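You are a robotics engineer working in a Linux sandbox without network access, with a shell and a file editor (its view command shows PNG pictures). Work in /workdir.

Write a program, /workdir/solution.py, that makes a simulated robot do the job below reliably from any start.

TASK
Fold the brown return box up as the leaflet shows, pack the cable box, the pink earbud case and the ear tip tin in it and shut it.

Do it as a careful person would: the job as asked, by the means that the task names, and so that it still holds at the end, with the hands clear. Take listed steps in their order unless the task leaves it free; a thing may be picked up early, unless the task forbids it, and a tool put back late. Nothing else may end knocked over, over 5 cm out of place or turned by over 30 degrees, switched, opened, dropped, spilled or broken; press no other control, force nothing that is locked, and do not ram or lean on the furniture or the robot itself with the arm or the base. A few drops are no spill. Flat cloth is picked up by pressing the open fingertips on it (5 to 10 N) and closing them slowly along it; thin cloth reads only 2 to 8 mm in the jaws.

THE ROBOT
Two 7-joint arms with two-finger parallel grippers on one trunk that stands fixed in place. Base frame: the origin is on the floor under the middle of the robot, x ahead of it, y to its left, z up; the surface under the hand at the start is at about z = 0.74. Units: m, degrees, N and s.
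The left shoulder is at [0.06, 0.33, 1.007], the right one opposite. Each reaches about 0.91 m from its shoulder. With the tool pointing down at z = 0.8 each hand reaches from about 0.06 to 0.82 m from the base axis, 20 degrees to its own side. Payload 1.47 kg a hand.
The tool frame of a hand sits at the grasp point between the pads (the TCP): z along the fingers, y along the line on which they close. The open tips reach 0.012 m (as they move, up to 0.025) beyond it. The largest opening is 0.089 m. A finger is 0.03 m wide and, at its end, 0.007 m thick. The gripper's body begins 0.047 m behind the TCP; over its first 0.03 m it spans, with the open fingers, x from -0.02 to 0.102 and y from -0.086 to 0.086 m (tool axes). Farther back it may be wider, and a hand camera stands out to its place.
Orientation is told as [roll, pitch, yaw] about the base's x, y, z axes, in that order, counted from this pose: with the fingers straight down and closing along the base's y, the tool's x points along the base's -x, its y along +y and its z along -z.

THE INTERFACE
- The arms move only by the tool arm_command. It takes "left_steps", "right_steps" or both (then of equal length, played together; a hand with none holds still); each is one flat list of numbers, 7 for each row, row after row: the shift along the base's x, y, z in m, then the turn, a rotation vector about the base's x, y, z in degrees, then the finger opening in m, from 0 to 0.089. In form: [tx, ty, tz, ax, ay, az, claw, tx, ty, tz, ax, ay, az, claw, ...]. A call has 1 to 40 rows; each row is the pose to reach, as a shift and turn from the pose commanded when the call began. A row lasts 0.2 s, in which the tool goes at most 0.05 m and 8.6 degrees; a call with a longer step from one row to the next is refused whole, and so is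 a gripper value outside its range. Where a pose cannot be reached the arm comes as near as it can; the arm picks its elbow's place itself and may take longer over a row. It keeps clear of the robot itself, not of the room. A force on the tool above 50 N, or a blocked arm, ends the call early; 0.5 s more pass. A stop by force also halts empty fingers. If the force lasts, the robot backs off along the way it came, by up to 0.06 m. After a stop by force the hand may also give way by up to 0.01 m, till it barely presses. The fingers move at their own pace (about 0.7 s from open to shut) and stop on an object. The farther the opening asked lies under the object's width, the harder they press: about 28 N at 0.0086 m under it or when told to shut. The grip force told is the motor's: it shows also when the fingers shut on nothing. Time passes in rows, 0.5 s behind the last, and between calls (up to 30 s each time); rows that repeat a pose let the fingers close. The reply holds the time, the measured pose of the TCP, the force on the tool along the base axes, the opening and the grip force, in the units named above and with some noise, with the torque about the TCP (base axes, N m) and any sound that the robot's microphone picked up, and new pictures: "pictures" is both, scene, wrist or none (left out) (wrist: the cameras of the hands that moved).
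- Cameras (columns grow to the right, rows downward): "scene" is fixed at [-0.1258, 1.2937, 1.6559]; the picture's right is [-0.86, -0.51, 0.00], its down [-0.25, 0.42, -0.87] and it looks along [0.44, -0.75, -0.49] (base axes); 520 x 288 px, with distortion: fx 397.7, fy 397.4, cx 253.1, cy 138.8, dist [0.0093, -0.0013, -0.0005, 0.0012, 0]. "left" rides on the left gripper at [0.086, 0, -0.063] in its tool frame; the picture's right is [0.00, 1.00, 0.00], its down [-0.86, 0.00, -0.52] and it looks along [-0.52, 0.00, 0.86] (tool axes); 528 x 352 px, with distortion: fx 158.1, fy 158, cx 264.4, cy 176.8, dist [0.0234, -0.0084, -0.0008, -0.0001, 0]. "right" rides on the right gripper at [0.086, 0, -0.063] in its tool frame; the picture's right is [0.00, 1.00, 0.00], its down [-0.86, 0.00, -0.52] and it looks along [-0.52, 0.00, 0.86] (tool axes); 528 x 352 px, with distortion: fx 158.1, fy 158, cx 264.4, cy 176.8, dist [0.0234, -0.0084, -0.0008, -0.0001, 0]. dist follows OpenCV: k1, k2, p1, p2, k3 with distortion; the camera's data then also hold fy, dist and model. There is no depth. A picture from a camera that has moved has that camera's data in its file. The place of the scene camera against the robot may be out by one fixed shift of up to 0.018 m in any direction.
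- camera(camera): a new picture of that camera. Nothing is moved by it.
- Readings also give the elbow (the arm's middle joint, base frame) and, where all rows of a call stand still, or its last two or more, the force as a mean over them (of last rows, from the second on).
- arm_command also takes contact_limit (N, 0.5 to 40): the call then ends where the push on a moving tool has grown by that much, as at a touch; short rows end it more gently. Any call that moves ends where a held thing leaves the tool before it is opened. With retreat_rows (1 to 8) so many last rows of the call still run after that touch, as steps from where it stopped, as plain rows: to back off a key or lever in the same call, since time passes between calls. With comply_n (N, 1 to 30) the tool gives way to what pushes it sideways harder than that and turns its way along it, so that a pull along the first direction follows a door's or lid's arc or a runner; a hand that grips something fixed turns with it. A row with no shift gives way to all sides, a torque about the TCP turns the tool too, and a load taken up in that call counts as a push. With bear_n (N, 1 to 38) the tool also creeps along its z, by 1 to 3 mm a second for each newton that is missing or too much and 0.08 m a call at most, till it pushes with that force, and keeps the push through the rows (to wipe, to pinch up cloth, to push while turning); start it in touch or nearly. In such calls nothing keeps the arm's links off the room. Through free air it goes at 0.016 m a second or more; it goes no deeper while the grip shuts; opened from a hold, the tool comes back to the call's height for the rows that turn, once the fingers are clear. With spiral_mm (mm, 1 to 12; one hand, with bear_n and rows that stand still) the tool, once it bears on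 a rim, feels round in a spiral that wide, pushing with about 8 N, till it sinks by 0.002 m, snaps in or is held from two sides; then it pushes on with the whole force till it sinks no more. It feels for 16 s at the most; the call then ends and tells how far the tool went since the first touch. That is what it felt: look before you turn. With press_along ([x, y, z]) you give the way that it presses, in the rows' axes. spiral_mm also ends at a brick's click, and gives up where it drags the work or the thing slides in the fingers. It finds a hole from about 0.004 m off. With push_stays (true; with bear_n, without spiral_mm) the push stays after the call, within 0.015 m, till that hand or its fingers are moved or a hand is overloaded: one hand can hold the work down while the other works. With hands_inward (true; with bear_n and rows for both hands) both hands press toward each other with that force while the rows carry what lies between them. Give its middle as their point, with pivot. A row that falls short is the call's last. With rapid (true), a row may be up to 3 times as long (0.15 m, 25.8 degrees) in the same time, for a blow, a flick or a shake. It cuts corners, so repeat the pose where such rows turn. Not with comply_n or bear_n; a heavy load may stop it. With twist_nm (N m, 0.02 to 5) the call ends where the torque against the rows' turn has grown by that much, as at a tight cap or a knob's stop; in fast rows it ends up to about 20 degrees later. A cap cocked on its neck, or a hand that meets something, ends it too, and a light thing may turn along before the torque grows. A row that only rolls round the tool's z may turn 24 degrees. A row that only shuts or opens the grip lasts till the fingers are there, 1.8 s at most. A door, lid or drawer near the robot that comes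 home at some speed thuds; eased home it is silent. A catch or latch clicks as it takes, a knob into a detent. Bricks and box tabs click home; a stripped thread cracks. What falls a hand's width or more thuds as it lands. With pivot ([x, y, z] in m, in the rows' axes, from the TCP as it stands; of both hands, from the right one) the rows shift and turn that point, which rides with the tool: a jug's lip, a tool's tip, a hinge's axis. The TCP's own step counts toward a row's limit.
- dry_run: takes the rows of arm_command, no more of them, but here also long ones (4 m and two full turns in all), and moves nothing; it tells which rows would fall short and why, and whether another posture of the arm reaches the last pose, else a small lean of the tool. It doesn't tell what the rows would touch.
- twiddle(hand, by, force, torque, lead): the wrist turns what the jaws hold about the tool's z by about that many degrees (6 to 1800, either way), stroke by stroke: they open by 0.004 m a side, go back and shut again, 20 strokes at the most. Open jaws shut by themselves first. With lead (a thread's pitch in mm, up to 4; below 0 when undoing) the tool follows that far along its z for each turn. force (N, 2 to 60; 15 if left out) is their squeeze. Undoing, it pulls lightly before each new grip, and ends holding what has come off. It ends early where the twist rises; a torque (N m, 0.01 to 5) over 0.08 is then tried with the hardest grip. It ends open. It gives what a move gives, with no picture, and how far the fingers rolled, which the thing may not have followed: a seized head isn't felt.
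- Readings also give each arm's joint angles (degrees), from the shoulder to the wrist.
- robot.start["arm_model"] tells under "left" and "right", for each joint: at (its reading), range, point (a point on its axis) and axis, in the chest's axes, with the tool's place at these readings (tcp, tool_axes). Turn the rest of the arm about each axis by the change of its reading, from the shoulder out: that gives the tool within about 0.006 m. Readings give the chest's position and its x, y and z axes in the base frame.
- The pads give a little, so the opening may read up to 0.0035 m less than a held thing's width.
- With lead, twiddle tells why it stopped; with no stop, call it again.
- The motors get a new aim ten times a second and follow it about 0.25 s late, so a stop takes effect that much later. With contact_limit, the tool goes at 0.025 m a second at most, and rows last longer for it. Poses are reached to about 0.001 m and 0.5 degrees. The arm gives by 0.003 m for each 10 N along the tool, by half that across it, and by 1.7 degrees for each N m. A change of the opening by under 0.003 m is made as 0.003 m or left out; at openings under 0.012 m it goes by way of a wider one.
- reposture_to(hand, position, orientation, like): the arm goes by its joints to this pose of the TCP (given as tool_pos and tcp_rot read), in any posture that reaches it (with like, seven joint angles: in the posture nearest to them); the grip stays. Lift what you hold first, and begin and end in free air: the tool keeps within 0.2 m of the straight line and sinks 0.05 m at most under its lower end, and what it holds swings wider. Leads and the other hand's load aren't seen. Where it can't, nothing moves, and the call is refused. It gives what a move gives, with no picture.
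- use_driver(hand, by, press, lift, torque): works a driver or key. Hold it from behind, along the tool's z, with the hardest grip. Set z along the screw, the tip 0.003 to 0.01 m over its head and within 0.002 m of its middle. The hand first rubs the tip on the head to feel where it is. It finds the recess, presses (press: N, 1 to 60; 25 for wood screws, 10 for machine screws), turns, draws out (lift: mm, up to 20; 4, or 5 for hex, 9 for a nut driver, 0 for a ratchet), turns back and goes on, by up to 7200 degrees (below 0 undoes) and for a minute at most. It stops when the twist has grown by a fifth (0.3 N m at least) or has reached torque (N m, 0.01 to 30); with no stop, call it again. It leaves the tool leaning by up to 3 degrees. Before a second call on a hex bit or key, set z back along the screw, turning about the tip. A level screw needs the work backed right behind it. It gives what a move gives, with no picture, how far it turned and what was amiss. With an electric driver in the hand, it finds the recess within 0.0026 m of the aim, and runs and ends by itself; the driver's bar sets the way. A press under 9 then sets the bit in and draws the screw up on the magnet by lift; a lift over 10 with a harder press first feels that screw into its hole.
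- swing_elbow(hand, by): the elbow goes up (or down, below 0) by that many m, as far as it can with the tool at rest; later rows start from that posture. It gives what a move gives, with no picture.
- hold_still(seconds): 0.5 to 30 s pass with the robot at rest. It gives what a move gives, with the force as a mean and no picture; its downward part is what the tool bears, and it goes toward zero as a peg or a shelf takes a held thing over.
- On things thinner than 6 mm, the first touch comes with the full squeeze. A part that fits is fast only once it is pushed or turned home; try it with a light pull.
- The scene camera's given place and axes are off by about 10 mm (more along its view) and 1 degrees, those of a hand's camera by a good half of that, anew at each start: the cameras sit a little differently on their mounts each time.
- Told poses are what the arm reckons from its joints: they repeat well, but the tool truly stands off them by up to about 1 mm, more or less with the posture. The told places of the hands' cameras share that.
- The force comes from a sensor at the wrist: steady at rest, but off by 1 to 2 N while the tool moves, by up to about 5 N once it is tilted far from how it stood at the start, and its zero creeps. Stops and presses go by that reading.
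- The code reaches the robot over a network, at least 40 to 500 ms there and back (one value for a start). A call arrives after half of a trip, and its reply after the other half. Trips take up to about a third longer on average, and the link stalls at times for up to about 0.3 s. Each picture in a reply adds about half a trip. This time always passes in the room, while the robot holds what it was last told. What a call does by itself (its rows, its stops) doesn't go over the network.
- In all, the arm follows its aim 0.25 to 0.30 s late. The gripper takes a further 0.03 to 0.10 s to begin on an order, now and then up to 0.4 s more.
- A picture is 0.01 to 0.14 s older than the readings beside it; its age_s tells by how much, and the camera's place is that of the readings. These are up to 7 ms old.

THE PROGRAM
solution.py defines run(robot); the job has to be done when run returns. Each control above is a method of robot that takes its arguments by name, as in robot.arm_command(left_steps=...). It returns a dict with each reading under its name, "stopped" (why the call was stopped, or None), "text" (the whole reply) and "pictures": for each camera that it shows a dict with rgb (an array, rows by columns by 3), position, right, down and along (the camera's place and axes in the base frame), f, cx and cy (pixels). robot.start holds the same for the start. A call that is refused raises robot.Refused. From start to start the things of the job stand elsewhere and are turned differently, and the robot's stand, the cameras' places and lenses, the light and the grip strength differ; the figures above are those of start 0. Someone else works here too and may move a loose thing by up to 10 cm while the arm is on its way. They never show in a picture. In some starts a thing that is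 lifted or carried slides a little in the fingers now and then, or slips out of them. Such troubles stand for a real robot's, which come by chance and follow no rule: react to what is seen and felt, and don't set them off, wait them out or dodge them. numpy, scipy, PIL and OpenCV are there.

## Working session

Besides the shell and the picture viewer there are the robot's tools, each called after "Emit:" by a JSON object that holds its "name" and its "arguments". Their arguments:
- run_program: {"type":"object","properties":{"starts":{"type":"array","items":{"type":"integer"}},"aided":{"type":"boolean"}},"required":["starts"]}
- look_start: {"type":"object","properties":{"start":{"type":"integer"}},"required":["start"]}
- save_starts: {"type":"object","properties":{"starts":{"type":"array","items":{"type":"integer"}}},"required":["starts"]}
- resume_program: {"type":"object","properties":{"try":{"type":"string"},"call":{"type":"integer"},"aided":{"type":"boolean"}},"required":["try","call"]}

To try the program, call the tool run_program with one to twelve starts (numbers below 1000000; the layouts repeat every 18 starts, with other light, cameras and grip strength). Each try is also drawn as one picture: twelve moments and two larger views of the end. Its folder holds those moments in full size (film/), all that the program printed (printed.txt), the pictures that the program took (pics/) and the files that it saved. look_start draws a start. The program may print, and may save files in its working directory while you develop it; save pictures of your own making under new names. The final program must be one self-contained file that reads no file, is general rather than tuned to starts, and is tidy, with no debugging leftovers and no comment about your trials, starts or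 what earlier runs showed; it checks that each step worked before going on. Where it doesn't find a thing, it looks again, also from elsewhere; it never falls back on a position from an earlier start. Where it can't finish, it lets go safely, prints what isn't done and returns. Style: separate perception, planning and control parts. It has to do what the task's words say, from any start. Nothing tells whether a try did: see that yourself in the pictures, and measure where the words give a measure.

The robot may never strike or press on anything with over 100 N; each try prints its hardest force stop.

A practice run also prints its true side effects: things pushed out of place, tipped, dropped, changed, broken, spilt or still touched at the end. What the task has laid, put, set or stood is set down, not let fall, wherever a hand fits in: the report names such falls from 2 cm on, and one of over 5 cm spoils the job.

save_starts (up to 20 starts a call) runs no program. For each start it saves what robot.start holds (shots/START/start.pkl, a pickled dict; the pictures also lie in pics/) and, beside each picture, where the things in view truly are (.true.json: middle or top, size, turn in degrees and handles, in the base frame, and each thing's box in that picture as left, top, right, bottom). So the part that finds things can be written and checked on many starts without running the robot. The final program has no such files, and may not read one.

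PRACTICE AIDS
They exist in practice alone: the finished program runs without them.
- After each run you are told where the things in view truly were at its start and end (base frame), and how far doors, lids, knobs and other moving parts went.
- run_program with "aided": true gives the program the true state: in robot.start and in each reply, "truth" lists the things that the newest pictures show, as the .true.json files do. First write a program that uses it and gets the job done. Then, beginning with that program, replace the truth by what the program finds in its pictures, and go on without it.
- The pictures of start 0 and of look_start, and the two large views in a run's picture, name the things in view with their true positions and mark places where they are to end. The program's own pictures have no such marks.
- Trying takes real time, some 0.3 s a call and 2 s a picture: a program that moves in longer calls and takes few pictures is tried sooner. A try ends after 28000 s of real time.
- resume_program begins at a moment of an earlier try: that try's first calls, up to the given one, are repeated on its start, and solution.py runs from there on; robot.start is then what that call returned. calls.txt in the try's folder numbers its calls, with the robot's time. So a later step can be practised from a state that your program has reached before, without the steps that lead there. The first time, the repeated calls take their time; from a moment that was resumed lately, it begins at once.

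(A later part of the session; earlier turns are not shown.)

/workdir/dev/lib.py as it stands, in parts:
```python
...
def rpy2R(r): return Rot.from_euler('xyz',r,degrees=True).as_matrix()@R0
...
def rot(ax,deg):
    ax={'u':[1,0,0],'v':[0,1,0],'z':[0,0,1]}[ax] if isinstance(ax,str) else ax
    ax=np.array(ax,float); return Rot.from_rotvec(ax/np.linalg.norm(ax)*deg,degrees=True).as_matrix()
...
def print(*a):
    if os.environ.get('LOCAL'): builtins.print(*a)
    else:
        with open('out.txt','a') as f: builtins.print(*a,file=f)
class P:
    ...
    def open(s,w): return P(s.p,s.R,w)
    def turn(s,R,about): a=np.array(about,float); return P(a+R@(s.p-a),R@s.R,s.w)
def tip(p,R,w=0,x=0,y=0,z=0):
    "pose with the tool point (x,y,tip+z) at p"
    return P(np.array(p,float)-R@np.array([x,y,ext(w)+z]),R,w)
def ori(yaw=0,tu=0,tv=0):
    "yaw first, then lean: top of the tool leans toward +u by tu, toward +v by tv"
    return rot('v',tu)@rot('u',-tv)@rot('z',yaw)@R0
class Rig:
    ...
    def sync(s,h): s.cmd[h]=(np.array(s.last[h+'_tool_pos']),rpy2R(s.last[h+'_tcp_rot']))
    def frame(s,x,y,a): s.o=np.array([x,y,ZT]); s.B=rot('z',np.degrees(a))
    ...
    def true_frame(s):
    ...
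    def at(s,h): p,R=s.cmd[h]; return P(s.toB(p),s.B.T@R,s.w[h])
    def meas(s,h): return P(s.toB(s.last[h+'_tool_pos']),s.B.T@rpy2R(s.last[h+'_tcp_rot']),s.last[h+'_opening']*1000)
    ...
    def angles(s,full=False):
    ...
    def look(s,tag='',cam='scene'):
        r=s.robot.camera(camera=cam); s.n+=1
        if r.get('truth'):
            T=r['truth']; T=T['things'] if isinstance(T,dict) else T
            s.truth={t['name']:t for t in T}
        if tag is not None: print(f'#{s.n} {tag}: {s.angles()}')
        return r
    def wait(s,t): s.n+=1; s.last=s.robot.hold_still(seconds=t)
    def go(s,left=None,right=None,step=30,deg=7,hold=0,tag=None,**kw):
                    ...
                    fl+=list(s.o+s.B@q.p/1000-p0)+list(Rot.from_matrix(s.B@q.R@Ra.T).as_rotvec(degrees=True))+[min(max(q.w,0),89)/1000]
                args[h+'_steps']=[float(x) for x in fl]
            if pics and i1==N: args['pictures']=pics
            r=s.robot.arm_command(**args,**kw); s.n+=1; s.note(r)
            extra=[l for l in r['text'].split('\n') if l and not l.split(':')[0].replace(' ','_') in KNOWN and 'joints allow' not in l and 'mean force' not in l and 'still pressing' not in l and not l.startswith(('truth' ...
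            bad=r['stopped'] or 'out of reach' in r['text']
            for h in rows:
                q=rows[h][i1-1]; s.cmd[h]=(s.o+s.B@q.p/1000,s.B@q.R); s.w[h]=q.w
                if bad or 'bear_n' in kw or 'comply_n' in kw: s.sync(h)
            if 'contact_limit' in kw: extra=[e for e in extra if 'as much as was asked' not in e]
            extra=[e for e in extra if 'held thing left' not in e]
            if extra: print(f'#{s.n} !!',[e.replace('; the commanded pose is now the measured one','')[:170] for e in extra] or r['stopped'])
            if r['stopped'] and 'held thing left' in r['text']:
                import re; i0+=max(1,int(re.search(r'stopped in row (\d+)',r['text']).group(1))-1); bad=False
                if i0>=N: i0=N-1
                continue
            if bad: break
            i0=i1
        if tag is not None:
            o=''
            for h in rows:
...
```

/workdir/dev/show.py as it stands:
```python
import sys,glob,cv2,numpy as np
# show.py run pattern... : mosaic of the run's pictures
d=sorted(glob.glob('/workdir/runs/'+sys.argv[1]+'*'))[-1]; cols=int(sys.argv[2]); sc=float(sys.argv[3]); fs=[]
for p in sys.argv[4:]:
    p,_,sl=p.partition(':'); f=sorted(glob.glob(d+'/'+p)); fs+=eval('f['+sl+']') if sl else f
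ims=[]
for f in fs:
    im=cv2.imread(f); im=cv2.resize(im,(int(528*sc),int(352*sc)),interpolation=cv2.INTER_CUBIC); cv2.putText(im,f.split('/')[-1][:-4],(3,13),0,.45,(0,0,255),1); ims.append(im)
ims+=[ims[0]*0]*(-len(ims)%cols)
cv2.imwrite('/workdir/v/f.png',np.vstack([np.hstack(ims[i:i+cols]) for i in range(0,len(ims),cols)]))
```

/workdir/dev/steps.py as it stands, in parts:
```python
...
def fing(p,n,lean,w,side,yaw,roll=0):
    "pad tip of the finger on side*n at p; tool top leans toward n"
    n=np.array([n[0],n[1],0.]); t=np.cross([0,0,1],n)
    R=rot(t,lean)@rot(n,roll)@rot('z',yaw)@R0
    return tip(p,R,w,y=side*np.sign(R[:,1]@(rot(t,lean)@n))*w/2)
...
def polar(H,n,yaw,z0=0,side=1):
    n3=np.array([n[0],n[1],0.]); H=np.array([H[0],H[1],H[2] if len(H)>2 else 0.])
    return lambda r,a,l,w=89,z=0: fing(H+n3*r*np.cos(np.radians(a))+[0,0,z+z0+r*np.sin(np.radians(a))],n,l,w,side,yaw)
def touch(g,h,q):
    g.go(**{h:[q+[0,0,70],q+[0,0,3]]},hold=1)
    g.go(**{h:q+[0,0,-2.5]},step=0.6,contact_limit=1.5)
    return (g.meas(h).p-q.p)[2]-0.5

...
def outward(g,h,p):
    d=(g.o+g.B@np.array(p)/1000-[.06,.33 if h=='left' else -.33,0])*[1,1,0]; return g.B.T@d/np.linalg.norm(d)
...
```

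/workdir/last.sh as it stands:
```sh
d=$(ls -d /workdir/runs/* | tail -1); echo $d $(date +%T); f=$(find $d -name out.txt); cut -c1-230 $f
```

```bash
cd /workdir && cat dev/kin.py && python3 - <<'E'
import re
s=open('dev/lib.py').read()
s=s.replace("""                if bad or 'bear_n' in kw or 'comply_n' in kw: s.sync(h)
""","""                if bad or 'bear_n' in kw or 'comply_n' in kw: s.sync(h)
                elif hold>=2 and i1==N and not hasattr(s.robot,'snap'):
                    with open('comp.txt','a') as f: f.write(json.dumps([h,list(r[h+'_joint angles']),list(r[h+'_force']),list(r[h+'_torque']),list(np.array(r[h+'_tool_pos'])-s.cmd[h][0]),list(Rot.from_matrix(rpy2R(r[h+'_tcp_rot'])@s.cmd[h][1].T).as_rotvec())])+'\\n')
""")
open('dev/lib.py','w').write(s)
E
cat > solution.py <<'E'
import sys; sys.path.insert(0,'/workdir/dev')
from steps import *
def run(robot):
    g=Rig(robot); g.frame(0,0,0)
    for x,y,R in ((620,-150,ori(180)),(340,-200,ori(90)),(330,0,ori(180,0,-20))):
        q=tip([x,y,0],R,0); g.go(right=[g.at('right')*1 if 0 else g.at('right')+[0,0,20],q+[0,0,150],q+[0,0,3]],hold=2)
        for d in ([0,0,-5],[2,0,-5],[-2,0,-5],[0,2,-5],[0,-2,-5],[0,0,-8],[0,0,10]): g.go(right=q+d,hold=3,tag=str(d))
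        g.go(right=q+[0,0,130])
E
python3 dev/mock.py
```

```text
import numpy as np, pickle
from scipy.spatial.transform import Rotation as Rot
def skew(a): return np.array([[0,-a[2],a[1]],[a[2],0,-a[0]],[-a[1],a[0],0]])
def logR(R):
    v=np.array([R[2,1]-R[1,2],R[0,2]-R[2,0],R[1,0]-R[0,1]])/2; s=np.linalg.norm(v); c=(np.trace(R)-1)/2
    if s<1e-6: return v if c>0 else Rot.from_matrix(R).as_rotvec()
    return v/s*np.arctan2(s,c)
class Arm:
    def __init__(s,m,chest=(0,0,1.007)):
        s.q0=np.radians(m['at']); s.lim=np.radians(m['range']); s.pt=np.array(m['point'])+chest
        s.ax=np.array(m['axis']); s.ax/=np.linalg.norm(s.ax,axis=1)[:,None]
        s.tcp=np.array(m['tcp'])+chest; s.Rt=Rot.from_matrix(np.array(m['tool_axes']).T).as_matrix()
        s.K=[skew(a) for a in s.ax]; s.K2=[k@k for k in s.K]
    def fk(s,q):
        R=np.eye(3); t=np.zeros(3); P=np.empty((7,3)); A=np.empty((7,3)); d=q-s.q0
        for i in range(7):
            P[i]=R@s.pt[i]+t; A[i]=R@s.ax[i]
            R=R@(np.eye(3)+np.sin(d[i])*s.K[i]+(1-np.cos(d[i]))*s.K2[i]); t=P[i]-R@s.pt[i]
        return R@s.tcp+t,R@s.Rt,P,A
    def ik(s,p,R,q,pull=None,it=60,gain=0.15):
        q=q.copy()
        for k in range(it):
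            pp,RR,P,A=s.fk(q); e=np.r_[p-pp,0.3*logR(R@RR.T)]
            J=np.vstack([np.cross(A,pp-P).T,0.3*A.T]); Ji=J.T@np.linalg.inv(J@J.T+1e-5*np.eye(6))
            dq=Ji@e
            if pull is not None and k<it-6: dq+=(np.eye(7)-Ji@J)@(gain*pull(q,P,A))
            elif np.linalg.norm(e)<1e-5: break
            q=np.clip(q+dq*min(1,0.35/max(np.abs(dq).max(),1e-9)),s.lim[:,0],s.lim[:,1])
        pp,RR,P,A=s.fk(q)
        return q,np.linalg.norm(np.r_[p-pp,0.3*logR(R@RR.T)])
    def margin(s,q): return np.degrees(np.minimum(q-s.lim[:,0],s.lim[:,1]-q).min())
def arms(start=0):
    d=pickle.load(open(f'/workdir/shots/{start}/start.pkl','rb'))
    return {h:Arm(d['arm_model'][h]) for h in ('left','right')}
if __name__=='__main__':
    A=arms()
    for s in range(0,18):
        d=pickle.load(open(f'/workdir/shots/{s}/start.pkl','rb'))
        print(s,[(np.round((A[h].fk(np.radians(d[h+'_joint angles']))[0]-d[h+'_tool_pos'])*1000).tolist(),np.round(d[h+'_joint angles']).astype(int).tolist()) for h in A])
    print(np.round(A['left'].fk(np.zeros(7))[2],3),np.round(A['left'].fk(np.zeros(7))[3],2),np.round(A['right'].fk(np.zeros(7))[3],2),A['left'].fk(np.zeros(7))[1].round(2))
mock ok 28 calls 54 s
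```

Emit:
{"name": "resume_program", "arguments": {"try": "031_start12", "call": 142}}

```text
start 12: the program ran to its end; ended at 365 s after 27 calls; force stops 0; side effects: none; picture: runs/036_start12/film.png
truly, at the start (base frame, m): brown return box middle [0.469, -0.068, 0.741], turned -62.0 degrees; cable box middle [0.553, -0.308, 0.749], turned -105.0 degrees; brown return box inside top [0.471, -0.067, 0.743], turned -62.0 degrees; pink earbud case middle [0.41, 0.196, 0.751], turned 74.0 degrees; ear tip tin middle [0.385, -0.311, 0.748], turned -47.0 degrees; brown return box left side middle [0.415, 0.035, 0.741], turned to 0.0 degrees (shut 90.0, open 0.0); brown return box left front ear middle [0.337, -0.006, 0.741], turned to -0.0 degrees (shut 90.0, open 0.0); brown return box left back ear middle [0.491, 0.076, 0.741], turned to 0.0 degrees (shut 90.0, open 0.0); brown return box right front ear middle [0.446, -0.212, 0.741], turned to -0.0 degrees (shut 90.0, open 0.0); brown return box inner wall middle [0.343, -0.135, 0.741], turned to -0.0 degrees (shut 90.0, open 0.0); brown return box wall top middle [0.367, -0.122, 0.741], turned to -0.0 degrees (shut 90.0, open 0.0); brown return box front wall middle [0.392, -0.108, 0.741], turned to -0.0 degrees (shut 90.0, open 0.0); brown return box right side middle [0.524, -0.171, 0.741], turned to 0.0 degrees (shut 90.0, open 0.0); brown return box back wall middle [0.546, -0.027, 0.741], turned to -0.0 degrees (shut 90.0, open 0.0); brown return box left lid wing middle [0.571, 0.105, 0.741], turned to 0.0 degrees (shut 90.0, open 0.0); brown return box lid middle [0.618, 0.011, 0.741], turned to -0.0 degrees (shut 90.0, open 0.0)
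truly, at the end (base frame, m): brown return box middle [0.481, 0.017, 0.778], turned -180.0 degrees; cable box middle [0.553, -0.308, 0.749], turned -105.0 degrees; brown return box inside top [0.481, 0.015, 0.778], turned -180.0 degrees; pink earbud case middle [0.66, 0.221, 0.751], turned 74.0 degrees; ear tip tin middle [0.385, -0.311, 0.748], turned -47.0 degrees; brown return box right side middle [0.39, 0.002, 0.798], turned to 89.7 degrees (shut 90.0, open 0.0); brown return box right back ear middle [0.418, -0.045, 0.763], turned to 89.2 degrees (shut 90.0, open 0.0); brown return box wall top middle [0.481, 0.034, 0.854], turned to 81.6 degrees (shut 90.0, open 0.0); brown return box inner wall middle [0.481, 0.046, 0.832], turned to 97.5 degrees (shut 90.0, open 0.0); brown return box front wall middle [0.481, 0.052, 0.835], turned to 89.5 degrees (shut 90.0, open 0.0); green narrow plug middle [0.529, 0.308, 0.744], turned -90.0 degrees; green lead middle [0.419, 0.334, 0.742]; brown return box right lid wing middle [0.377, -0.142, 0.742], turned to 0.2 degrees (shut 90.0, open 0.0); green wide plug middle [0.53, 0.36, 0.744], turned -90.0 degrees; brown return box back wall middle [0.482, -0.057, 0.742], turned to 36.7 degrees (shut 90.0, open 0.0); blue narrow plug middle [0.529, 0.426, 0.744], turned -90.0 degrees
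truly, parts that move: brown return box left side turns from 90 (shut) to 0 (open) degrees: 0 at the start, 0 to 89.9 on the way, 89.8 at the end; brown return box left front ear turns from 90 (shut) to 0 (open) degrees: -0 at the start, -0 to -0 on the way, -0 at the end; brown return box left back ear turns from 90 (shut) to 0 (open) degrees: 0 at the start, 0 to 90.4 on the way, 90.4 at the end; brown return box right front ear turns from 90 (shut) to 0 (open) degrees: -0 at the start, -0 to -0 on the way, -0 at the end; brown return box inner wall turns from 90 (shut) to 0 (open) degrees: -0 at the start, -0 to 97.5 on the way, 97.5 at the end; brown return box wall top turns from 90 (shut) to 0 (open) degrees: -0 at the start, -0 to 81.6 on the way, 81.6 at the end; brown return box front wall turns from 90 (shut) to 0 (open) degrees: -0 at the start, -0 to 89.5 on the way, 89.5 at the end; brown return box right side turns from 90 (shut) to 0 (open) degrees: 0 at the start, 0 to 89.7 on the way, 89.7 at the end
```

```bash
cd /workdir && ./last.sh; ls runs/036*
```

```text
/workdir/runs/036_start12 10:42:39
#2 [0, 0, -5]: R e(1,0,8) F(-6,-2,14) 
#3 [2, 0, -5]: R e(0,1,8) F(-7,-2,14) 
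#4 [-2, 0, -5]: R e(4,1,8) F(1,0,11) 
#5 [0, 2, -5]: R e(2,-1,8) F(-4,-3,13) 
#6 [0, -2, -5]: R e(2,3,8) F(-3,1,12) 
#7 [0, 0, -8]: R e(2,1,11) F(-5,-1,17) 
#8 [0, 0, 10]: R 
#11 [0, 0, -5]: R e(1,0,5) F(-7,-4,19) 
#12 [2, 0, -5]: R e(-1,0,5) F(-9,-4,20) 
#13 [-2, 0, -5]: R e(2,0,5) F(-2,-4,15) 
#14 [0, 2, -5]: R e(1,-2,5) F(-5,-7,18) 
#15 [0, -2, -5]: R e(1,2,5) F(-6,3,16) 
#16 [0, 0, -8]: R e(1,0,8) F(-10,-6,28) 
#17 [0, 0, 10]: R 
#20 [0, 0, -5]: R e(1,0,7) F(-5,-5,16) 
#21 [2, 0, -5]: R e(-1,0,7) F(-7,-6,18) 
#22 [-2, 0, -5]: R e(3,0,7) F(-1,-5,15) 
#23 [0, 2, -5]: R e(1,-2,7) F(-6,-8,18) 
#24 [0, -2, -5]: R e(1,2,7) F(-5,-3,15) 
#25 [0, 0, -8]: R e(1,0,9) F(-7,-7,24) 
#26 [0, 0, 10]: R F(0,0,-2) 
calls.txt
film
film.png
out.txt
pics
printed.txt
solution.py
```

```bash
cd /workdir && sed -i "s/not hasattr(s.robot,'snap')/0/" dev/lib.py && cat >> dev/steps.py <<'E'

def reach(g,h,p): return np.linalg.norm((g.o+g.B@np.array(p)/1000-[.06,.33 if h=='left' else -.33,0])[:2])
def comp(g,h,p):
    d=outward(g,h,p); z=np.array([0,0,1.])
    return np.diag([.7,.7,np.interp(reach(g,h,p),[.3,.6],[.37,.72])])+.28*(np.outer(d,z)+np.outer(z,d))
def hold(g,h,q,force=32):
    d=-(outward(g,h,q.p)*np.interp(reach(g,h,q.p),[.3,.6],[.6,.42])+[0,0,1]); d/=np.linalg.norm(d)
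    g.go(**{h:[q+[0,0,70],q+[0,0,3]-d*1.5]},hold=1)
    g.go(**{h:[g.at(h)]*8},bear_n=float(-d[2]*force),push_stays=True,press_along=[float(x) for x in g.B@d],tag='hold')
def hem(g,h,H,n,yaw,L,top,T='wrist',lean=22,w=44,F=9):
    l0=np.degrees(np.arcsin(4.3/w)); n3=np.array([*n,0.]); Z=np.array([0,0,1.]); C=comp(g,h,[*H,0])
    z0=touch(g,h,polar(H,n,yaw)(L+6,0,l0,w)); pad=polar(H,n,yaw,z0)
    go=lambda p,**k:g.go(**{h:p},**k)
    go([pad(L+2,0,l0,w),pad(L-4.5,0,l0,w)],step=1.5,hold=2,tag=f'in z0={z0:.1f}')
    E=L-4.5+(g.meas(h).p-g.at(h).p)@n3+(g.meas(h).w-w)/2; print(f'edge {E-L:.1f}')
    H=np.array(H)+np.array(n)*(E-L); pad=polar(H,n,yaw,z0)
    def curl(a):
        c,s=np.cos(np.radians(a)),np.sin(np.radians(a)); f=F*(c*n3+s*Z)+2.9*min(1,a/14)*(s*n3-c*Z)
        return pad(L-.3,a,l0+a*.2,w)-C@f*(1,1,min(1,.3+a/5))
    go([curl(a) for a in (0,5,10,15,20,25,30,35,40)],step=3,hold=2,tag='curl',pictures=T)
    go([pad(L-3,30,14,w),pad(L+4,22,18,w),pad(L+8,0,lean,w,z=3)],step=6,hold=1,tag='off',pictures=T)
    if not go([pad(L-5,0,lean,w,3),pad(L-6,15,lean,w,0),pad(L-6,30,lean,w),pad(L-6,45,lean,w)],step=4,hold=1,tag='hook',pictures=T,contact_limit=8): raise SystemExit
    A=[a for a in (60,75,90,105,120,135,150,160) if a<top-4]+[top]
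    ov=lambda a,r=L-9:pad(r,a,np.interp(a,[60,170],[lean,12]),np.interp(a,[60,110,150],[w,36,22]),np.interp(a,[60,130,170],[0,1.5,4]))
    go([ov(a) for a in A],step=7,hold=2,tag='over',pictures=T)
    go([ov(a) for a in (150,130,110) if a<top]+[pad(L-6,85,20,40),pad(L,60,20,50),pad(L+8,45,20,60),pad(L+8,45,20,60,60)],step=12,hold=1,tag='rel',pictures=T)
def wings(g):
    hold(g,'left',tip([135,0,0],ori(0,-10,0)))
    for sg in (1,-1):
        hem(g,'right',(187,sg*86.9),(0,sg),180,42.4,165)
        g.go(right=[tip([240,sg*130,120],ori(180),44),tip([240,-130,120],ori(180),44)])
    g.go(right=tip([270,0,120],ori(-90),44))
    hem(g,'right',(224.6,0),(1,0),-90,43.2,108)
E
cat > solution.py <<'E'
import sys; sys.path.insert(0,'/workdir/dev')
from steps import *
def run(robot):
    g=Rig(robot); g.look(None); g.frame(.482,.0295,-np.pi/2); print(g.angles())
    g.go(right=tip([240,100,130],ori(180),89)); g.go(left=[tip([-100,0,200],ori(0,-10,0),0),tip([137,0,200],ori(0,-10,0),0)]); wings(g)
    g.go(right=tip([300,0,150],ori(-90),89)); g.go(left=g.at('left')+[0,0,160],hold=1,tag='end',pictures='both')
E
python3 dev/mock.py
```

```text
mock ok 34 calls 99 s
```

Emit:
{"name": "resume_program", "arguments": {"try": "031_start12", "call": 142, "aided": true}}

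```text
start 12: the program ran to its end; ended at 414 s after 34 calls; force stops 0; side effects: none; picture: runs/037_start12/film.png
truly, at the start (base frame, m): brown return box middle [0.469, -0.068, 0.741], turned -62.0 degrees; cable box middle [0.553, -0.308, 0.749], turned -105.0 degrees; brown return box inside top [0.471, -0.067, 0.743], turned -62.0 degrees; pink earbud case middle [0.41, 0.196, 0.751], turned 74.0 degrees; ear tip tin middle [0.385, -0.311, 0.748], turned -47.0 degrees; brown return box left side middle [0.415, 0.035, 0.741], turned to 0.0 degrees (shut 90.0, open 0.0); brown return box left front ear middle [0.337, -0.006, 0.741], turned to -0.0 degrees (shut 90.0, open 0.0); brown return box left back ear middle [0.491, 0.076, 0.741], turned to 0.0 degrees (shut 90.0, open 0.0); brown return box right front ear middle [0.446, -0.212, 0.741], turned to -0.0 degrees (shut 90.0, open 0.0); brown return box inner wall middle [0.343, -0.135, 0.741], turned to -0.0 degrees (shut 90.0, open 0.0); brown return box wall top middle [0.367, -0.122, 0.741], turned to -0.0 degrees (shut 90.0, open 0.0); brown return box front wall middle [0.392, -0.108, 0.741], turned to -0.0 degrees (shut 90.0, open 0.0); brown return box right side middle [0.524, -0.171, 0.741], turned to 0.0 degrees (shut 90.0, open 0.0); brown return box back wall middle [0.546, -0.027, 0.741], turned to -0.0 degrees (shut 90.0, open 0.0); brown return box left lid wing middle [0.571, 0.105, 0.741], turned to 0.0 degrees (shut 90.0, open 0.0); brown return box lid middle [0.618, 0.011, 0.741], turned to -0.0 degrees (shut 90.0, open 0.0)
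truly, at the end (base frame, m): brown return box middle [0.482, 0.018, 0.778], turned -180.0 degrees; cable box middle [0.553, -0.308, 0.749], turned -105.0 degrees; brown return box inside top [0.482, 0.016, 0.778], turned -180.0 degrees; ear tip tin middle [0.385, -0.311, 0.748], turned -47.0 degrees; brown return box wall top middle [0.481, 0.035, 0.853], turned to 81.6 degrees (shut 90.0, open 0.0); brown return box lid flap middle [0.483, -0.208, 0.757], turned to 49.8 degrees (shut 90.0, open 0.0); brown return box inner wall middle [0.481, 0.047, 0.831], turned to 97.5 degrees (shut 90.0, open 0.0); brown return box right back ear middle [0.418, -0.045, 0.764], turned to 89.1 degrees (shut 90.0, open 0.0); brown return box left back ear middle [0.545, -0.043, 0.764], turned to 90.3 degrees (shut 90.0, open 0.0); brown return box back wall middle [0.482, -0.057, 0.741], turned to 36.1 degrees (shut 90.0, open 0.0); brown return box right side middle [0.39, 0.003, 0.798], turned to 89.6 degrees (shut 90.0, open 0.0); brown return box lid middle [0.482, -0.139, 0.742], turned to 0.0 degrees (shut 90.0, open 0.0); brown return box right lid wing middle [0.394, -0.142, 0.76], turned to 85.0 degrees (shut 90.0, open 0.0); brown return box left side middle [0.573, 0.004, 0.798], turned to 89.8 degrees (shut 90.0, open 0.0); brown return box left lid wing middle [0.571, -0.141, 0.76], turned to 84.8 degrees (shut 90.0, open 0.0); duster middle [0.533, -0.666, 0.761], its own corners [[0.491, -0.583, 0.751], [0.53, -0.635, 0.741], [0.633, -0.722, 0.754], [0.497, -0.592, 0.762]], 21% lying open
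truly, parts that move: brown return box left side turns from 90 (shut) to 0 (open) degrees: 0 at the start, 0 to 89.9 on the way, 89.8 at the end; brown return box left front ear turns from 90 (shut) to 0 (open) degrees: -0 at the start, -0 to -0 on the way, -0 at the end; brown return box left back ear turns from 90 (shut) to 0 (open) degrees: 0 at the start, 0 to 90.4 on the way, 90.3 at the end; brown return box right front ear turns from 90 (shut) to 0 (open) degrees: -0 at the start, -0 to -0 on the way, -0 at the end; brown return box inner wall turns from 90 (shut) to 0 (open) degrees: -0 at the start, -0 to 97.5 on the way, 97.5 at the end; brown return box wall top turns from 90 (shut) to 0 (open) degrees: -0 at the start, -0 to 81.6 on the way, 81.6 at the end; brown return box front wall turns from 90 (shut) to 0 (open) degrees: -0 at the start, -0 to 89.5 on the way, 89.5 at the end; brown return box right side turns from 90 (shut) to 0 (open) degrees: 0 at the start, 0 to 89.7 on the way, 89.6 at the end
```

```bash
cd /workdir && ./last.sh; tail -1 runs/037*/calls.txt | cut -c1-200
```

```text
/workdir/runs/037_start12 10:46:32
FW=90 WT=82 IW=98 BW=37 |box (12,-1,39,0,37)
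#5 hold: L F(0,-0,31) 
#8 in z0=0.5: R e(0,3,2) F(0,7,0) 
edge -0.8
#9 curl: R e(-1,6,4) F(0,9,4) LS=90 RS=90 LB=90 RB=89 LW=40
#10 off: R LW=17
#11 hook: R F(2,2,-2) LW=50
#12 over: R F(0,1,2) LW=161
#13 rel: R LW=85
#17 in z0=0.4: R e(0,-3,0) F(0,-4,4) 
edge -0.9
#18 curl: R e(0,-5,-2) F(-2,-8,2) w45.6 RW=37
#19 off: R F(-1,0,-1) RW=15
#20 hook: R e(0,-1,-1) F(0,-2,-2) RW=47
#21 over: R F(-1,0,2) RW=163
#22 rel: R RW=85
#27 in z0=0.5: R e(2,0,0) F(6,-1,2) 
edge -1.8
#28 curl: R e(4,0,1) F(9,0,2) w45.6 FL=40
#29 off: R F(0,0,-2) FL=17
#30 hook: R F(4,0,-3) LID=2 FL=44
#31 over: R e(8,1,3) F(16,-3,5) LID=0 FL=99
#32 rel: R F(0,0,-2) FL=50
#34 end: L e(-7,-7,-24) 
176 413.4 s arm_command
```

```bash
cd /workdir && cat >> dev/steps.py <<'E'

def untip(g,a0=36,T='wrist'):
    H=[61.6,0,1.5]; q0=tip([-58.4,0,26],ori(-90),9); q=q0.turn(rot('v',a0),H).open(40)
    g.go(right=[q+rot('v',a0)@[0,0,50],q],hold=1); g.go(right=q.open(0),hold=3,tag='grip',pictures=T)
    g.go(right=[q0.open(0).turn(rot('v',a),H) for a in np.linspace(a0,0,5)[1:]],step=15,deg=6,hold=1,tag='flat',pictures=T)
    g.go(right=q0.open(36),hold=2); g.go(right=q0.open(36)+[0,0,140],tag='out',pictures='both')
def sc(a): return np.sin(np.radians(a)),np.cos(np.radians(a))
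def close(g,T='wrist'):
    def B(u,z,lean,w):
        s,c=sc(lean); return fing([u+6.3*c,0,z-6.3*s],(1,0),lean,w,-1,-90)
    def lid(e,s=76,lean=33,w=None,pre=1.5):
        sn,c=sc(e); off=1.5-pre+max(0,6.3*sc(lean-e)[0]); u,z=61.6-s*c+off*sn,51.5+s*sn+off*c
        return B(u,z,lean,w or min(86,(64-u-6.3*sc(lean)[1])/sc(lean)[1]))
    def A(u,z,lean=33): return tip([u,0,z],ori(0,-lean,0),0,x=-15)
    def flap(e,f,r=33,pre=1.5):
        sn,c=sc(e); s2,c2=sc(f-e); off=1.5-pre
        return A(61.6-113*c-r*c2-off*s2,51.5+113*sn-r*s2+off*c2)
    g.go(right=[B(225,170,33,60),B(215,75,33,60)])
    hold(g,'left',tip([-63,0,53],ori(0,-33,0),0),18)
    Q=lambda a,d:B(61.6+163*sc(a)[1]+2,163*sc(a)[0]-d,33,60)
    g.go(right=[Q(36,20),Q(45,22),Q(55,25),Q(65,28)],step=12,hold=1,tag='65',pictures=T)
    g.go(right=[Q(75,31),Q(85,34),lid(88,w=70)],step=12,hold=1,tag='90',pictures=T)
    g.go(right=[lid(e,w=86) for e in (80,70,62,55)],step=8,hold=1,tag='e55',pictures=T)
    g.go(left=g.at('left')+[-45,0,45],hold=1,tag='A off',pictures=T); g.sync('left')
    g.go(left=A(-115,105))
    for e in (48,42,35): g.go(right=lid(e,w=86),step=4,hold=1,tag=f'e{e}',pictures=T)
    g.go(right=[lid(28,w=86),lid(25)],step=4,hold=1,tag='e25',pictures='both')
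    g.go(left=[flap(25,35,45),flap(25,45)]+[flap(25,f) for f in (60,75)],step=6,hold=1,tag='f75',pictures=T)
    g.go(left=[flap(25,f) for f in (90,100,107)],step=4,hold=1,tag='f107',pictures='both')
    g.go(right=lid(17),left=A(-48,65),step=3,hold=1,tag='e17',pictures=T)
    g.go(left=[A(-75,68),A(-120,110)],step=12,tag='A off',pictures=T)
    for e,l in ((10,28),(4,22),(-1,18)): g.go(right=lid(e,lean=l),step=4,hold=1,tag=f'e{e}',pictures=T)
    g.go(right=[lid(0,lean=18,w=86)+[0,0,3],lid(0,lean=18,w=86)+[20,0,90]],step=10,hold=2,tag='end',pictures='both')
E
cat > solution.py <<'E'
import sys; sys.path.insert(0,'/workdir/dev')
from steps import *
def run(robot):
    g=Rig(robot); g.look(None); g.frame(.482,.0295,-np.pi/2); print(g.angles())
    g.go(left=[tip([100,0,200],ori(0,-10,0),0),tip([-200,0,200],ori(0,-33,0),0),tip([-200,0,130],ori(0,-33,0),0)]); g.go(right=tip([100,0,190],ori(-90,30,0),40))
    untip(g); close(g)
E
python3 dev/mock.py
```

```text
mock ok 29 calls 64 s
```

Emit:
{"name": "resume_program", "arguments": {"try": "037_start12", "call": 176, "aided": true}}

```text
start 12: the program ran to its end; ended at 472 s after 28 calls; force stops 0; side effects: return box flap is still touched; picture: runs/038_start12/film.png
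truly, at the start (base frame, m): brown return box middle [0.469, -0.068, 0.741], turned -62.0 degrees; cable box middle [0.553, -0.308, 0.749], turned -105.0 degrees; brown return box inside top [0.471, -0.067, 0.743], turned -62.0 degrees; pink earbud case middle [0.41, 0.196, 0.751], turned 74.0 degrees; ear tip tin middle [0.385, -0.311, 0.748], turned -47.0 degrees; brown return box left side middle [0.415, 0.035, 0.741], turned to 0.0 degrees (shut 90.0, open 0.0); brown return box left front ear middle [0.337, -0.006, 0.741], turned to -0.0 degrees (shut 90.0, open 0.0); brown return box left back ear middle [0.491, 0.076, 0.741], turned to 0.0 degrees (shut 90.0, open 0.0); brown return box right front ear middle [0.446, -0.212, 0.741], turned to -0.0 degrees (shut 90.0, open 0.0); brown return box inner wall middle [0.343, -0.135, 0.741], turned to -0.0 degrees (shut 90.0, open 0.0); brown return box wall top middle [0.367, -0.122, 0.741], turned to -0.0 degrees (shut 90.0, open 0.0); brown return box front wall middle [0.392, -0.108, 0.741], turned to -0.0 degrees (shut 90.0, open 0.0); brown return box right side middle [0.524, -0.171, 0.741], turned to 0.0 degrees (shut 90.0, open 0.0); brown return box back wall middle [0.546, -0.027, 0.741], turned to -0.0 degrees (shut 90.0, open 0.0); brown return box left lid wing middle [0.571, 0.105, 0.741], turned to 0.0 degrees (shut 90.0, open 0.0); brown return box lid middle [0.618, 0.011, 0.741], turned to -0.0 degrees (shut 90.0, open 0.0)
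truly, at the end (base frame, m): brown return box middle [0.48, 0.17, 0.741], turned -180.0 degrees; cable box middle [0.553, -0.308, 0.749], turned -105.0 degrees; pink earbud case middle [0.66, 0.221, 0.751], turned 74.0 degrees; ear tip tin middle [0.385, -0.311, 0.748], turned -47.0 degrees; brown return box lid flap middle [0.48, 0.033, 0.899], turned to 49.5 degrees (shut 90.0, open 0.0); brown return box wall top middle [0.48, 0.229, 0.792], turned to 82.0 degrees (shut 90.0, open 0.0); brown return box lid middle [0.48, 0.05, 0.83], turned to 14.0 degrees (shut 90.0, open 0.0); brown return box inner wall middle [0.48, 0.225, 0.768], turned to 97.1 degrees (shut 90.0, open 0.0); brown return box front wall middle [0.48, 0.232, 0.767], turned to 89.5 degrees (shut 90.0, open 0.0); brown return box left back ear middle [0.543, 0.112, 0.767], turned to 90.3 degrees (shut 90.0, open 0.0); brown return box left side middle [0.571, 0.17, 0.767], turned to 89.7 degrees (shut 90.0, open 0.0); brown return box back wall middle [0.48, 0.092, 0.761], turned to 49.0 degrees (shut 90.0, open 0.0); brown return box left lid wing middle [0.568, 0.065, 0.841], turned to 84.8 degrees (shut 90.0, open 0.0); brown return box right back ear middle [0.416, 0.112, 0.767], turned to 89.8 degrees (shut 90.0, open 0.0); brown return box right side middle [0.388, 0.17, 0.767], turned to 89.6 degrees (shut 90.0, open 0.0); brown return box right lid wing middle [0.391, 0.065, 0.841], turned to 85.0 degrees (shut 90.0, open 0.0)
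truly, parts that move: brown return box left side turns from 90 (shut) to 0 (open) degrees: 0 at the start, 0 to 89.9 on the way, 89.7 at the end; brown return box left front ear turns from 90 (shut) to 0 (open) degrees: -0 at the start, -0 to 89.6 on the way, 89.6 at the end; brown return box left back ear turns from 90 (shut) to 0 (open) degrees: 0 at the start, 0 to 90.4 on the way, 90.3 at the end; brown return box right front ear turns from 90 (shut) to 0 (open) degrees: -0 at the start, -0 to -0 on the way, -0 at the end; brown return box inner wall turns from 90 (shut) to 0 (open) degrees: -0 at the start, -0 to 98.5 on the way, 97.1 at the end; brown return box wall top turns from 90 (shut) to 0 (open) degrees: -0 at the start, -0 to 82 on the way, 82 at the end; brown return box front wall turns from 90 (shut) to 0 (open) degrees: -0 at the start, -0 to 89.6 on the way, 89.5 at the end; brown return box right side turns from 90 (shut) to 0 (open) degrees: 0 at the start, 0 to 89.7 on the way, 89.6 at the end
```

```bash
cd /workdir && ./last.sh; tail -1 runs/038*/calls.txt | cut -c1-200
```

```text
/workdir/runs/038_start12 10:53:59
LS=90 RS=90 LB=90 RB=89 FW=90 WT=82 IW=98 BW=36 RW=85 FL=50 |box (12,0,38,0,36)
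#5 grip: R F(0,0,-3) w9.5 LF=90
#6 flat: R w9.5 BW=34 |box (0,0,2,0,0)
#8 out: R 
#11 hold: L e(-5,-3,-9) F(0,0,17) 
#12 65: R F(1,1,-3) BW=60 LID=3 LW=85
#13 90: R F(1,1,-2) BW=88 LID=6
#14 e55: R F(2,1,-1) BW=90 LID=34
#15 A off: L e(-1,-6,-12) BW=52 LID=14 |box (-114,-2,2,1,0)
#17 e48: R F(0,0,-2)  |box (-118,-2,1,1,0)
#18 e42: R F(0,1,-2)  |box (-122,-2,1,1,0)
#19 e35: R F(1,1,-2)  |box (-124,-2,1,1,0)
#20 e25: R F(0,1,-2) BW=55
#21 f75: L  |box (-126,-2,1,1,0)
#22 f107: L 
#23 e17: L R F(0,1,-3) w80.9 
#24 A off: L  |box (-128,-2,1,1,0)
#25 e10: R F(0,1,-2) BW=58 LID=16 |box (-130,-2,1,1,0)
#26 e4: R F(1,0,-2)  |box (-134,-2,2,0,0)
#27 e-1: R F(0,0,-2) w77.5  |box (-140,-2,2,0,0)
#28 end: R F(1,1,-1) BW=49 LID=14
204 471.6 s arm_command
```

```bash
cd /workdir && head -12 runs/038*/calls.txt >/dev/null; cat >> dev/steps.py <<'E'

def close(g,T='wrist'):
    def B(u,z,lean,w):
        s,c=sc(lean); return fing([u+6.3*c,0,z-6.3*s],(1,0),lean,w,-1,-90)
    def lid(e,s=76,lean=33,w=None,pre=1.5):
        sn,c=sc(e); off=1.5-pre+max(0,6.3*sc(lean-e)[0]); u,z=61.6-s*c+off*sn,51.5+s*sn+off*c
        return B(u,z,lean,w or min(86,(64-u-6.3*sc(lean)[1])/sc(lean)[1]))
    def A(u,z,lean=33,x=-15): return tip([u,0,z],ori(0,-lean,0),0,x=x)
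    def flap(e,f,r=33,pre=1.5):
        sn,c=sc(e); s2,c2=sc(f-e); off=1.5-pre
        return A(61.6-113*c-r*c2-off*s2,51.5+113*sn-r*s2+off*c2)
    def go(left=None,right=None,**k): return g.go(left=left or g.at('left'),right=right or g.at('right'),**k)
    seat=A(-63,53,33,-3); press=seat-comp(g,'left',seat.p)@[-2,0,14]
    go(left=[seat+[-20,0,50],seat+[0,0,4]],right=[B(225,170,33,60),B(215,75,33,60)]); go(left=press,step=5,hold=2,tag='press')
    Q=lambda a,d:B(61.6+163*sc(a)[1]+2,163*sc(a)[0]-d,33,60)
    go(right=[Q(36,20),Q(45,22),Q(55,25),Q(65,28),Q(75,31),Q(85,34),lid(88,w=70)]+[lid(e,w=86) for e in (80,70,62,55)],step=12,hold=1,tag='e55',pictures=T)
    go(left=[seat,A(-63,53,38,-14),A(-63,46,42)],step=4,hold=1,tag='stop',pictures=T)
    for e in (48,42,35): go(right=lid(e,w=86),step=4,hold=1,tag=f'e{e}',pictures=T)
    go(right=[lid(28,w=86),lid(25)],step=4,hold=1,tag='e25',pictures='both')
    go(left=[A(-70,47,42),A(-105,60,40),A(-108,100)],step=15,tag='round',pictures=T)
    go(left=[flap(25,35,45),flap(25,45)]+[flap(25,f) for f in (60,75)],step=6,hold=1,tag='f75',pictures=T)
    go(left=[flap(25,f) for f in (90,100,107)],step=4,hold=1,tag='f107',pictures='both')
    go(right=lid(17),left=A(-48,65),step=3,hold=1,tag='e17',pictures=T)
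    go(left=[A(-75,68),A(-120,110)],step=12,tag='A off',pictures=T)
    for e,l in ((10,28),(4,22),(-1,18)): go(right=lid(e,lean=l),step=4,hold=1,tag=f'e{e}',pictures=T)
    go(right=[lid(0,lean=18,w=86)+[0,0,3],lid(0,lean=18,w=86)+[20,0,90]],step=10,hold=2,tag='end',pictures='both')
E
cat > solution.py <<'E'
import sys; sys.path.insert(0,'/workdir/dev')
from steps import *
def run(robot):
    g=Rig(robot); g.look(None); g.frame(*g.true_frame()); print(g.angles(),g.o)
    close(g); g.wait(5); g.look('later')
E
python3 dev/mock.py
```

```text
mock ok 20 calls 45 s
```

Emit:
{"name": "resume_program", "arguments": {"try": "038_start12", "call": 184, "aided": true}}

```text
start 12: the program ran to its end; ended at 476 s after 20 calls; force stops 0; side effects: none; picture: runs/039_start12/film.png
truly, at the start (base frame, m): brown return box middle [0.469, -0.068, 0.741], turned -62.0 degrees; cable box middle [0.553, -0.308, 0.749], turned -105.0 degrees; brown return box inside top [0.471, -0.067, 0.743], turned -62.0 degrees; pink earbud case middle [0.41, 0.196, 0.751], turned 74.0 degrees; ear tip tin middle [0.385, -0.311, 0.748], turned -47.0 degrees; brown return box left side middle [0.415, 0.035, 0.741], turned to 0.0 degrees (shut 90.0, open 0.0); brown return box left front ear middle [0.337, -0.006, 0.741], turned to -0.0 degrees (shut 90.0, open 0.0); brown return box left back ear middle [0.491, 0.076, 0.741], turned to 0.0 degrees (shut 90.0, open 0.0); brown return box right front ear middle [0.446, -0.212, 0.741], turned to -0.0 degrees (shut 90.0, open 0.0); brown return box inner wall middle [0.343, -0.135, 0.741], turned to -0.0 degrees (shut 90.0, open 0.0); brown return box wall top middle [0.367, -0.122, 0.741], turned to -0.0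 degrees (shut 90.0, open 0.0); brown return box front wall middle [0.392, -0.108, 0.741], turned to -0.0 degrees (shut 90.0, open 0.0); brown return box right side middle [0.524, -0.171, 0.741], turned to 0.0 degrees (shut 90.0, open 0.0); brown return box back wall middle [0.546, -0.027, 0.741], turned to -0.0 degrees (shut 90.0, open 0.0); brown return box left lid wing middle [0.571, 0.105, 0.741], turned to 0.0 degrees (shut 90.0, open 0.0); brown return box lid middle [0.618, 0.011, 0.741], turned to -0.0 degrees (shut 90.0, open 0.0)
truly, at the end (base frame, m): brown return box middle [0.482, 0.031, 0.741], turned -180.0 degrees; cable box middle [0.553, -0.308, 0.749], turned -105.0 degrees; pink earbud case middle [0.66, 0.221, 0.751], turned 74.0 degrees; ear tip tin middle [0.385, -0.311, 0.748], turned -47.0 degrees; brown return box lid middle [0.482, 0.024, 0.789], turned to 94.7 degrees (shut 90.0, open 0.0); brown return box wall top middle [0.482, 0.09, 0.792], turned to 82.3 degrees (shut 90.0, open 0.0); brown return box back wall middle [0.482, -0.031, 0.767], turned to 87.6 degrees (shut 90.0, open 0.0); brown return box front wall middle [0.482, 0.093, 0.767], turned to 89.5 degrees (shut 90.0, open 0.0); brown return box left back ear middle [0.546, -0.027, 0.767], turned to 89.4 degrees (shut 90.0, open 0.0); brown return box inner wall middle [0.482, 0.086, 0.768], turned to 96.8 degrees (shut 90.0, open 0.0); brown return box left front ear middle [0.544, 0.09, 0.767], turned to 89.6 degrees (shut 90.0, open 0.0); brown return box left lid wing middle [0.57, 0.027, 0.771], turned to 87.9 degrees (shut 90.0, open 0.0); brown return box right lid wing middle [0.394, 0.026, 0.771], turned to 87.9 degrees (shut 90.0, open 0.0); brown return box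 left side middle [0.574, 0.032, 0.767], turned to 89.7 degrees (shut 90.0, open 0.0); brown return box right side middle [0.39, 0.031, 0.767], turned to 89.6 degrees (shut 90.0, open 0.0); green narrow plug middle [0.529, 0.308, 0.744], turned -90.0 degrees
truly, parts that move: brown return box left side turns from 90 (shut) to 0 (open) degrees: 0 at the start, 0 to 89.8 on the way, 89.7 at the end; brown return box left front ear turns from 90 (shut) to 0 (open) degrees: -0 at the start, -0 to 89.6 on the way, 89.6 at the end; brown return box left back ear turns from 90 (shut) to 0 (open) degrees: 0 at the start, 0 to 90.3 on the way, 89.4 at the end; brown return box right front ear turns from 90 (shut) to 0 (open) degrees: -0 at the start, -0 to -0 on the way, -0 at the end; brown return box inner wall turns from 90 (shut) to 0 (open) degrees: -0 at the start, -0 to 98.5 on the way, 96.8 at the end; brown return box wall top turns from 90 (shut) to 0 (open) degrees: -0 at the start, -0 to 82.3 on the way, 82.3 at the end; brown return box front wall turns from 90 (shut) to 0 (open) degrees: -0 at the start, -0 to 90.5 on the way, 89.5 at the end; brown return box right side turns from 90 (shut) to 0 (open) degrees: 0 at the start, 0 to 89.6 on the way, 89.6 at the end
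```

```bash
cd /workdir && ./last.sh; tail -1 runs/039*/calls.txt | cut -c1-200
```

```text
/workdir/runs/039_start12 10:57:34
LS=90 RS=90 LB=90 RB=89 FW=90 WT=82 IW=97 BW=34 [0.4818 0.0296 0.74  ]
#3 press: L e(1,2,6) F(-1,-1,10) R F(0,1,-2) 
#4 e55: L e(0,2,6) F(-1,-1,10) R F(1,1,-2) BW=90 LID=35 LW=85 RW=85 FL=50
#5 stop: L e(-2,2,6) F(-3,-1,10) R F(1,0,-1) LID=32 |box (-3,0,1,0,0)
#6 e48: L e(-2,2,6) F(-3,0,10) R F(2,1,-1) LID=40
#7 e42: L e(-2,2,6) F(-3,0,10) R F(2,2,-1) LID=46 LW=86
#8 e35: L e(-2,2,6) F(-3,0,10) R LID=53 RW=88
#9 e25: L e(-2,2,6) F(-3,0,10) R F(1,1,-2) LID=64
#10 round: L R 
#11 f75: L R F(1,0,-3) LID=68 FL=68 |box (2,0,1,0,0)
#12 f107: L e(-2,0,-1) F(-3,1,0) R e(2,1,0) F(4,1,-2) w76.5 BW=88 LID=70 FL=100
#13 e17: L F(-1,0,0) R e(1,1,3) F(5,-1,4) LF=90 LID=74 FL=97
#14 A off: L R e(0,1,2) F(1,2,0) w81.3 BW=86 LID=78 FL=94 |box (-1,1,1,0,0)
#15 e10: L R LID=84
#16 e4: L R LID=89 LW=88 FL=90
#17 e-1: L R BW=88 LID=95
#18 end: L R F(0,0,-2) 
#20 later: 
204 475.8 s camera
```

```bash
cd /workdir; python3 dev/show.py 039 3 0.85 'pics/*scene.png:-4:-1' 'pics/*left.png:-1:' 'pics/*right.png:-1:' 'film/*:-1:'
```

```text
(no output)
```

View /workdir/v/f.png

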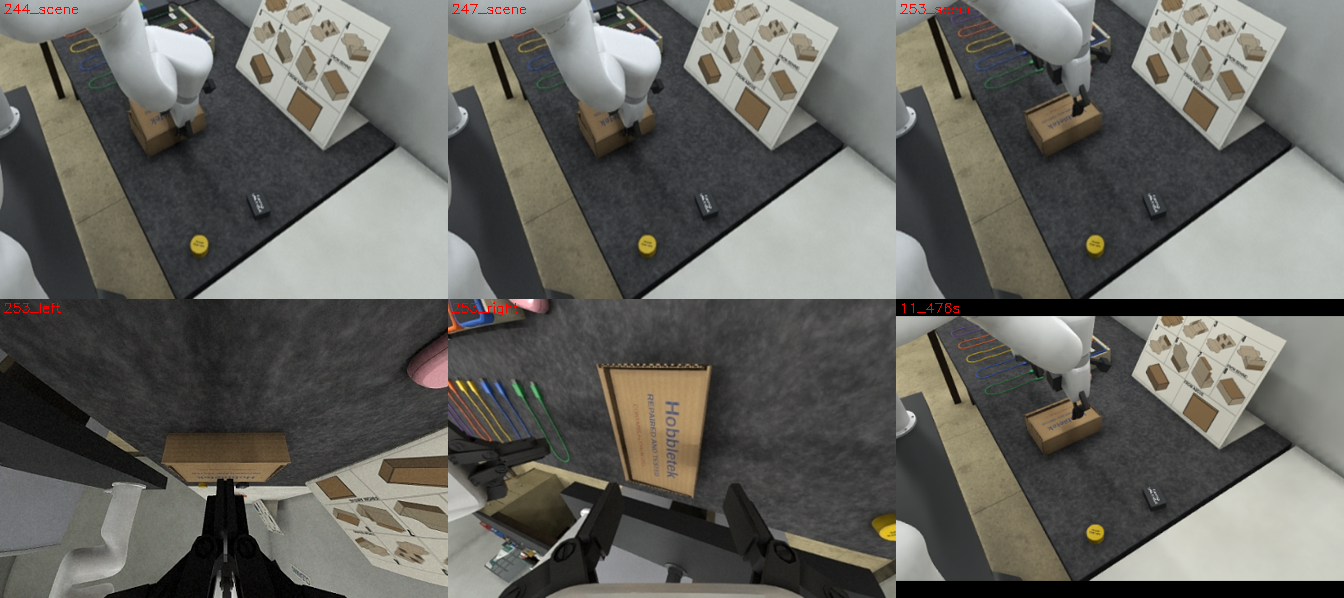

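```bash
cd /workdir
cat > solution.py <<'E'
import sys,pickle; sys.path.insert(0,'/workdir/dev')
from steps import *
def run(robot):
    g=Rig(robot); g.frame(0,0,0); V=[]
    def keep(r): V.append({k:v for k,v in r.items() if k!='text'})
    keep(robot.start)
    def pose(x,y,z,yaw): return P([x,y,z],ori(yaw),89)
    g.go(left=pose(480,170,270,90),right=pose(480,-200,270,-90),hold=1,step=45,deg=8,pictures='wrist'); keep(g.last)
    g.go(left=pose(560,130,270,179),right=pose(560,-190,270,-179),hold=1,step=45,deg=8,pictures='wrist'); keep(g.last)
    g.go(left=pose(400,90,240,180),right=pose(400,-160,240,-180),hold=1,step=45,deg=8,pictures='wrist'); keep(g.last)
    pickle.dump(V,open('survey.pkl','wb'))
E
python3 dev/mock.py
```

```text
mock ok 3 calls 8 s
```

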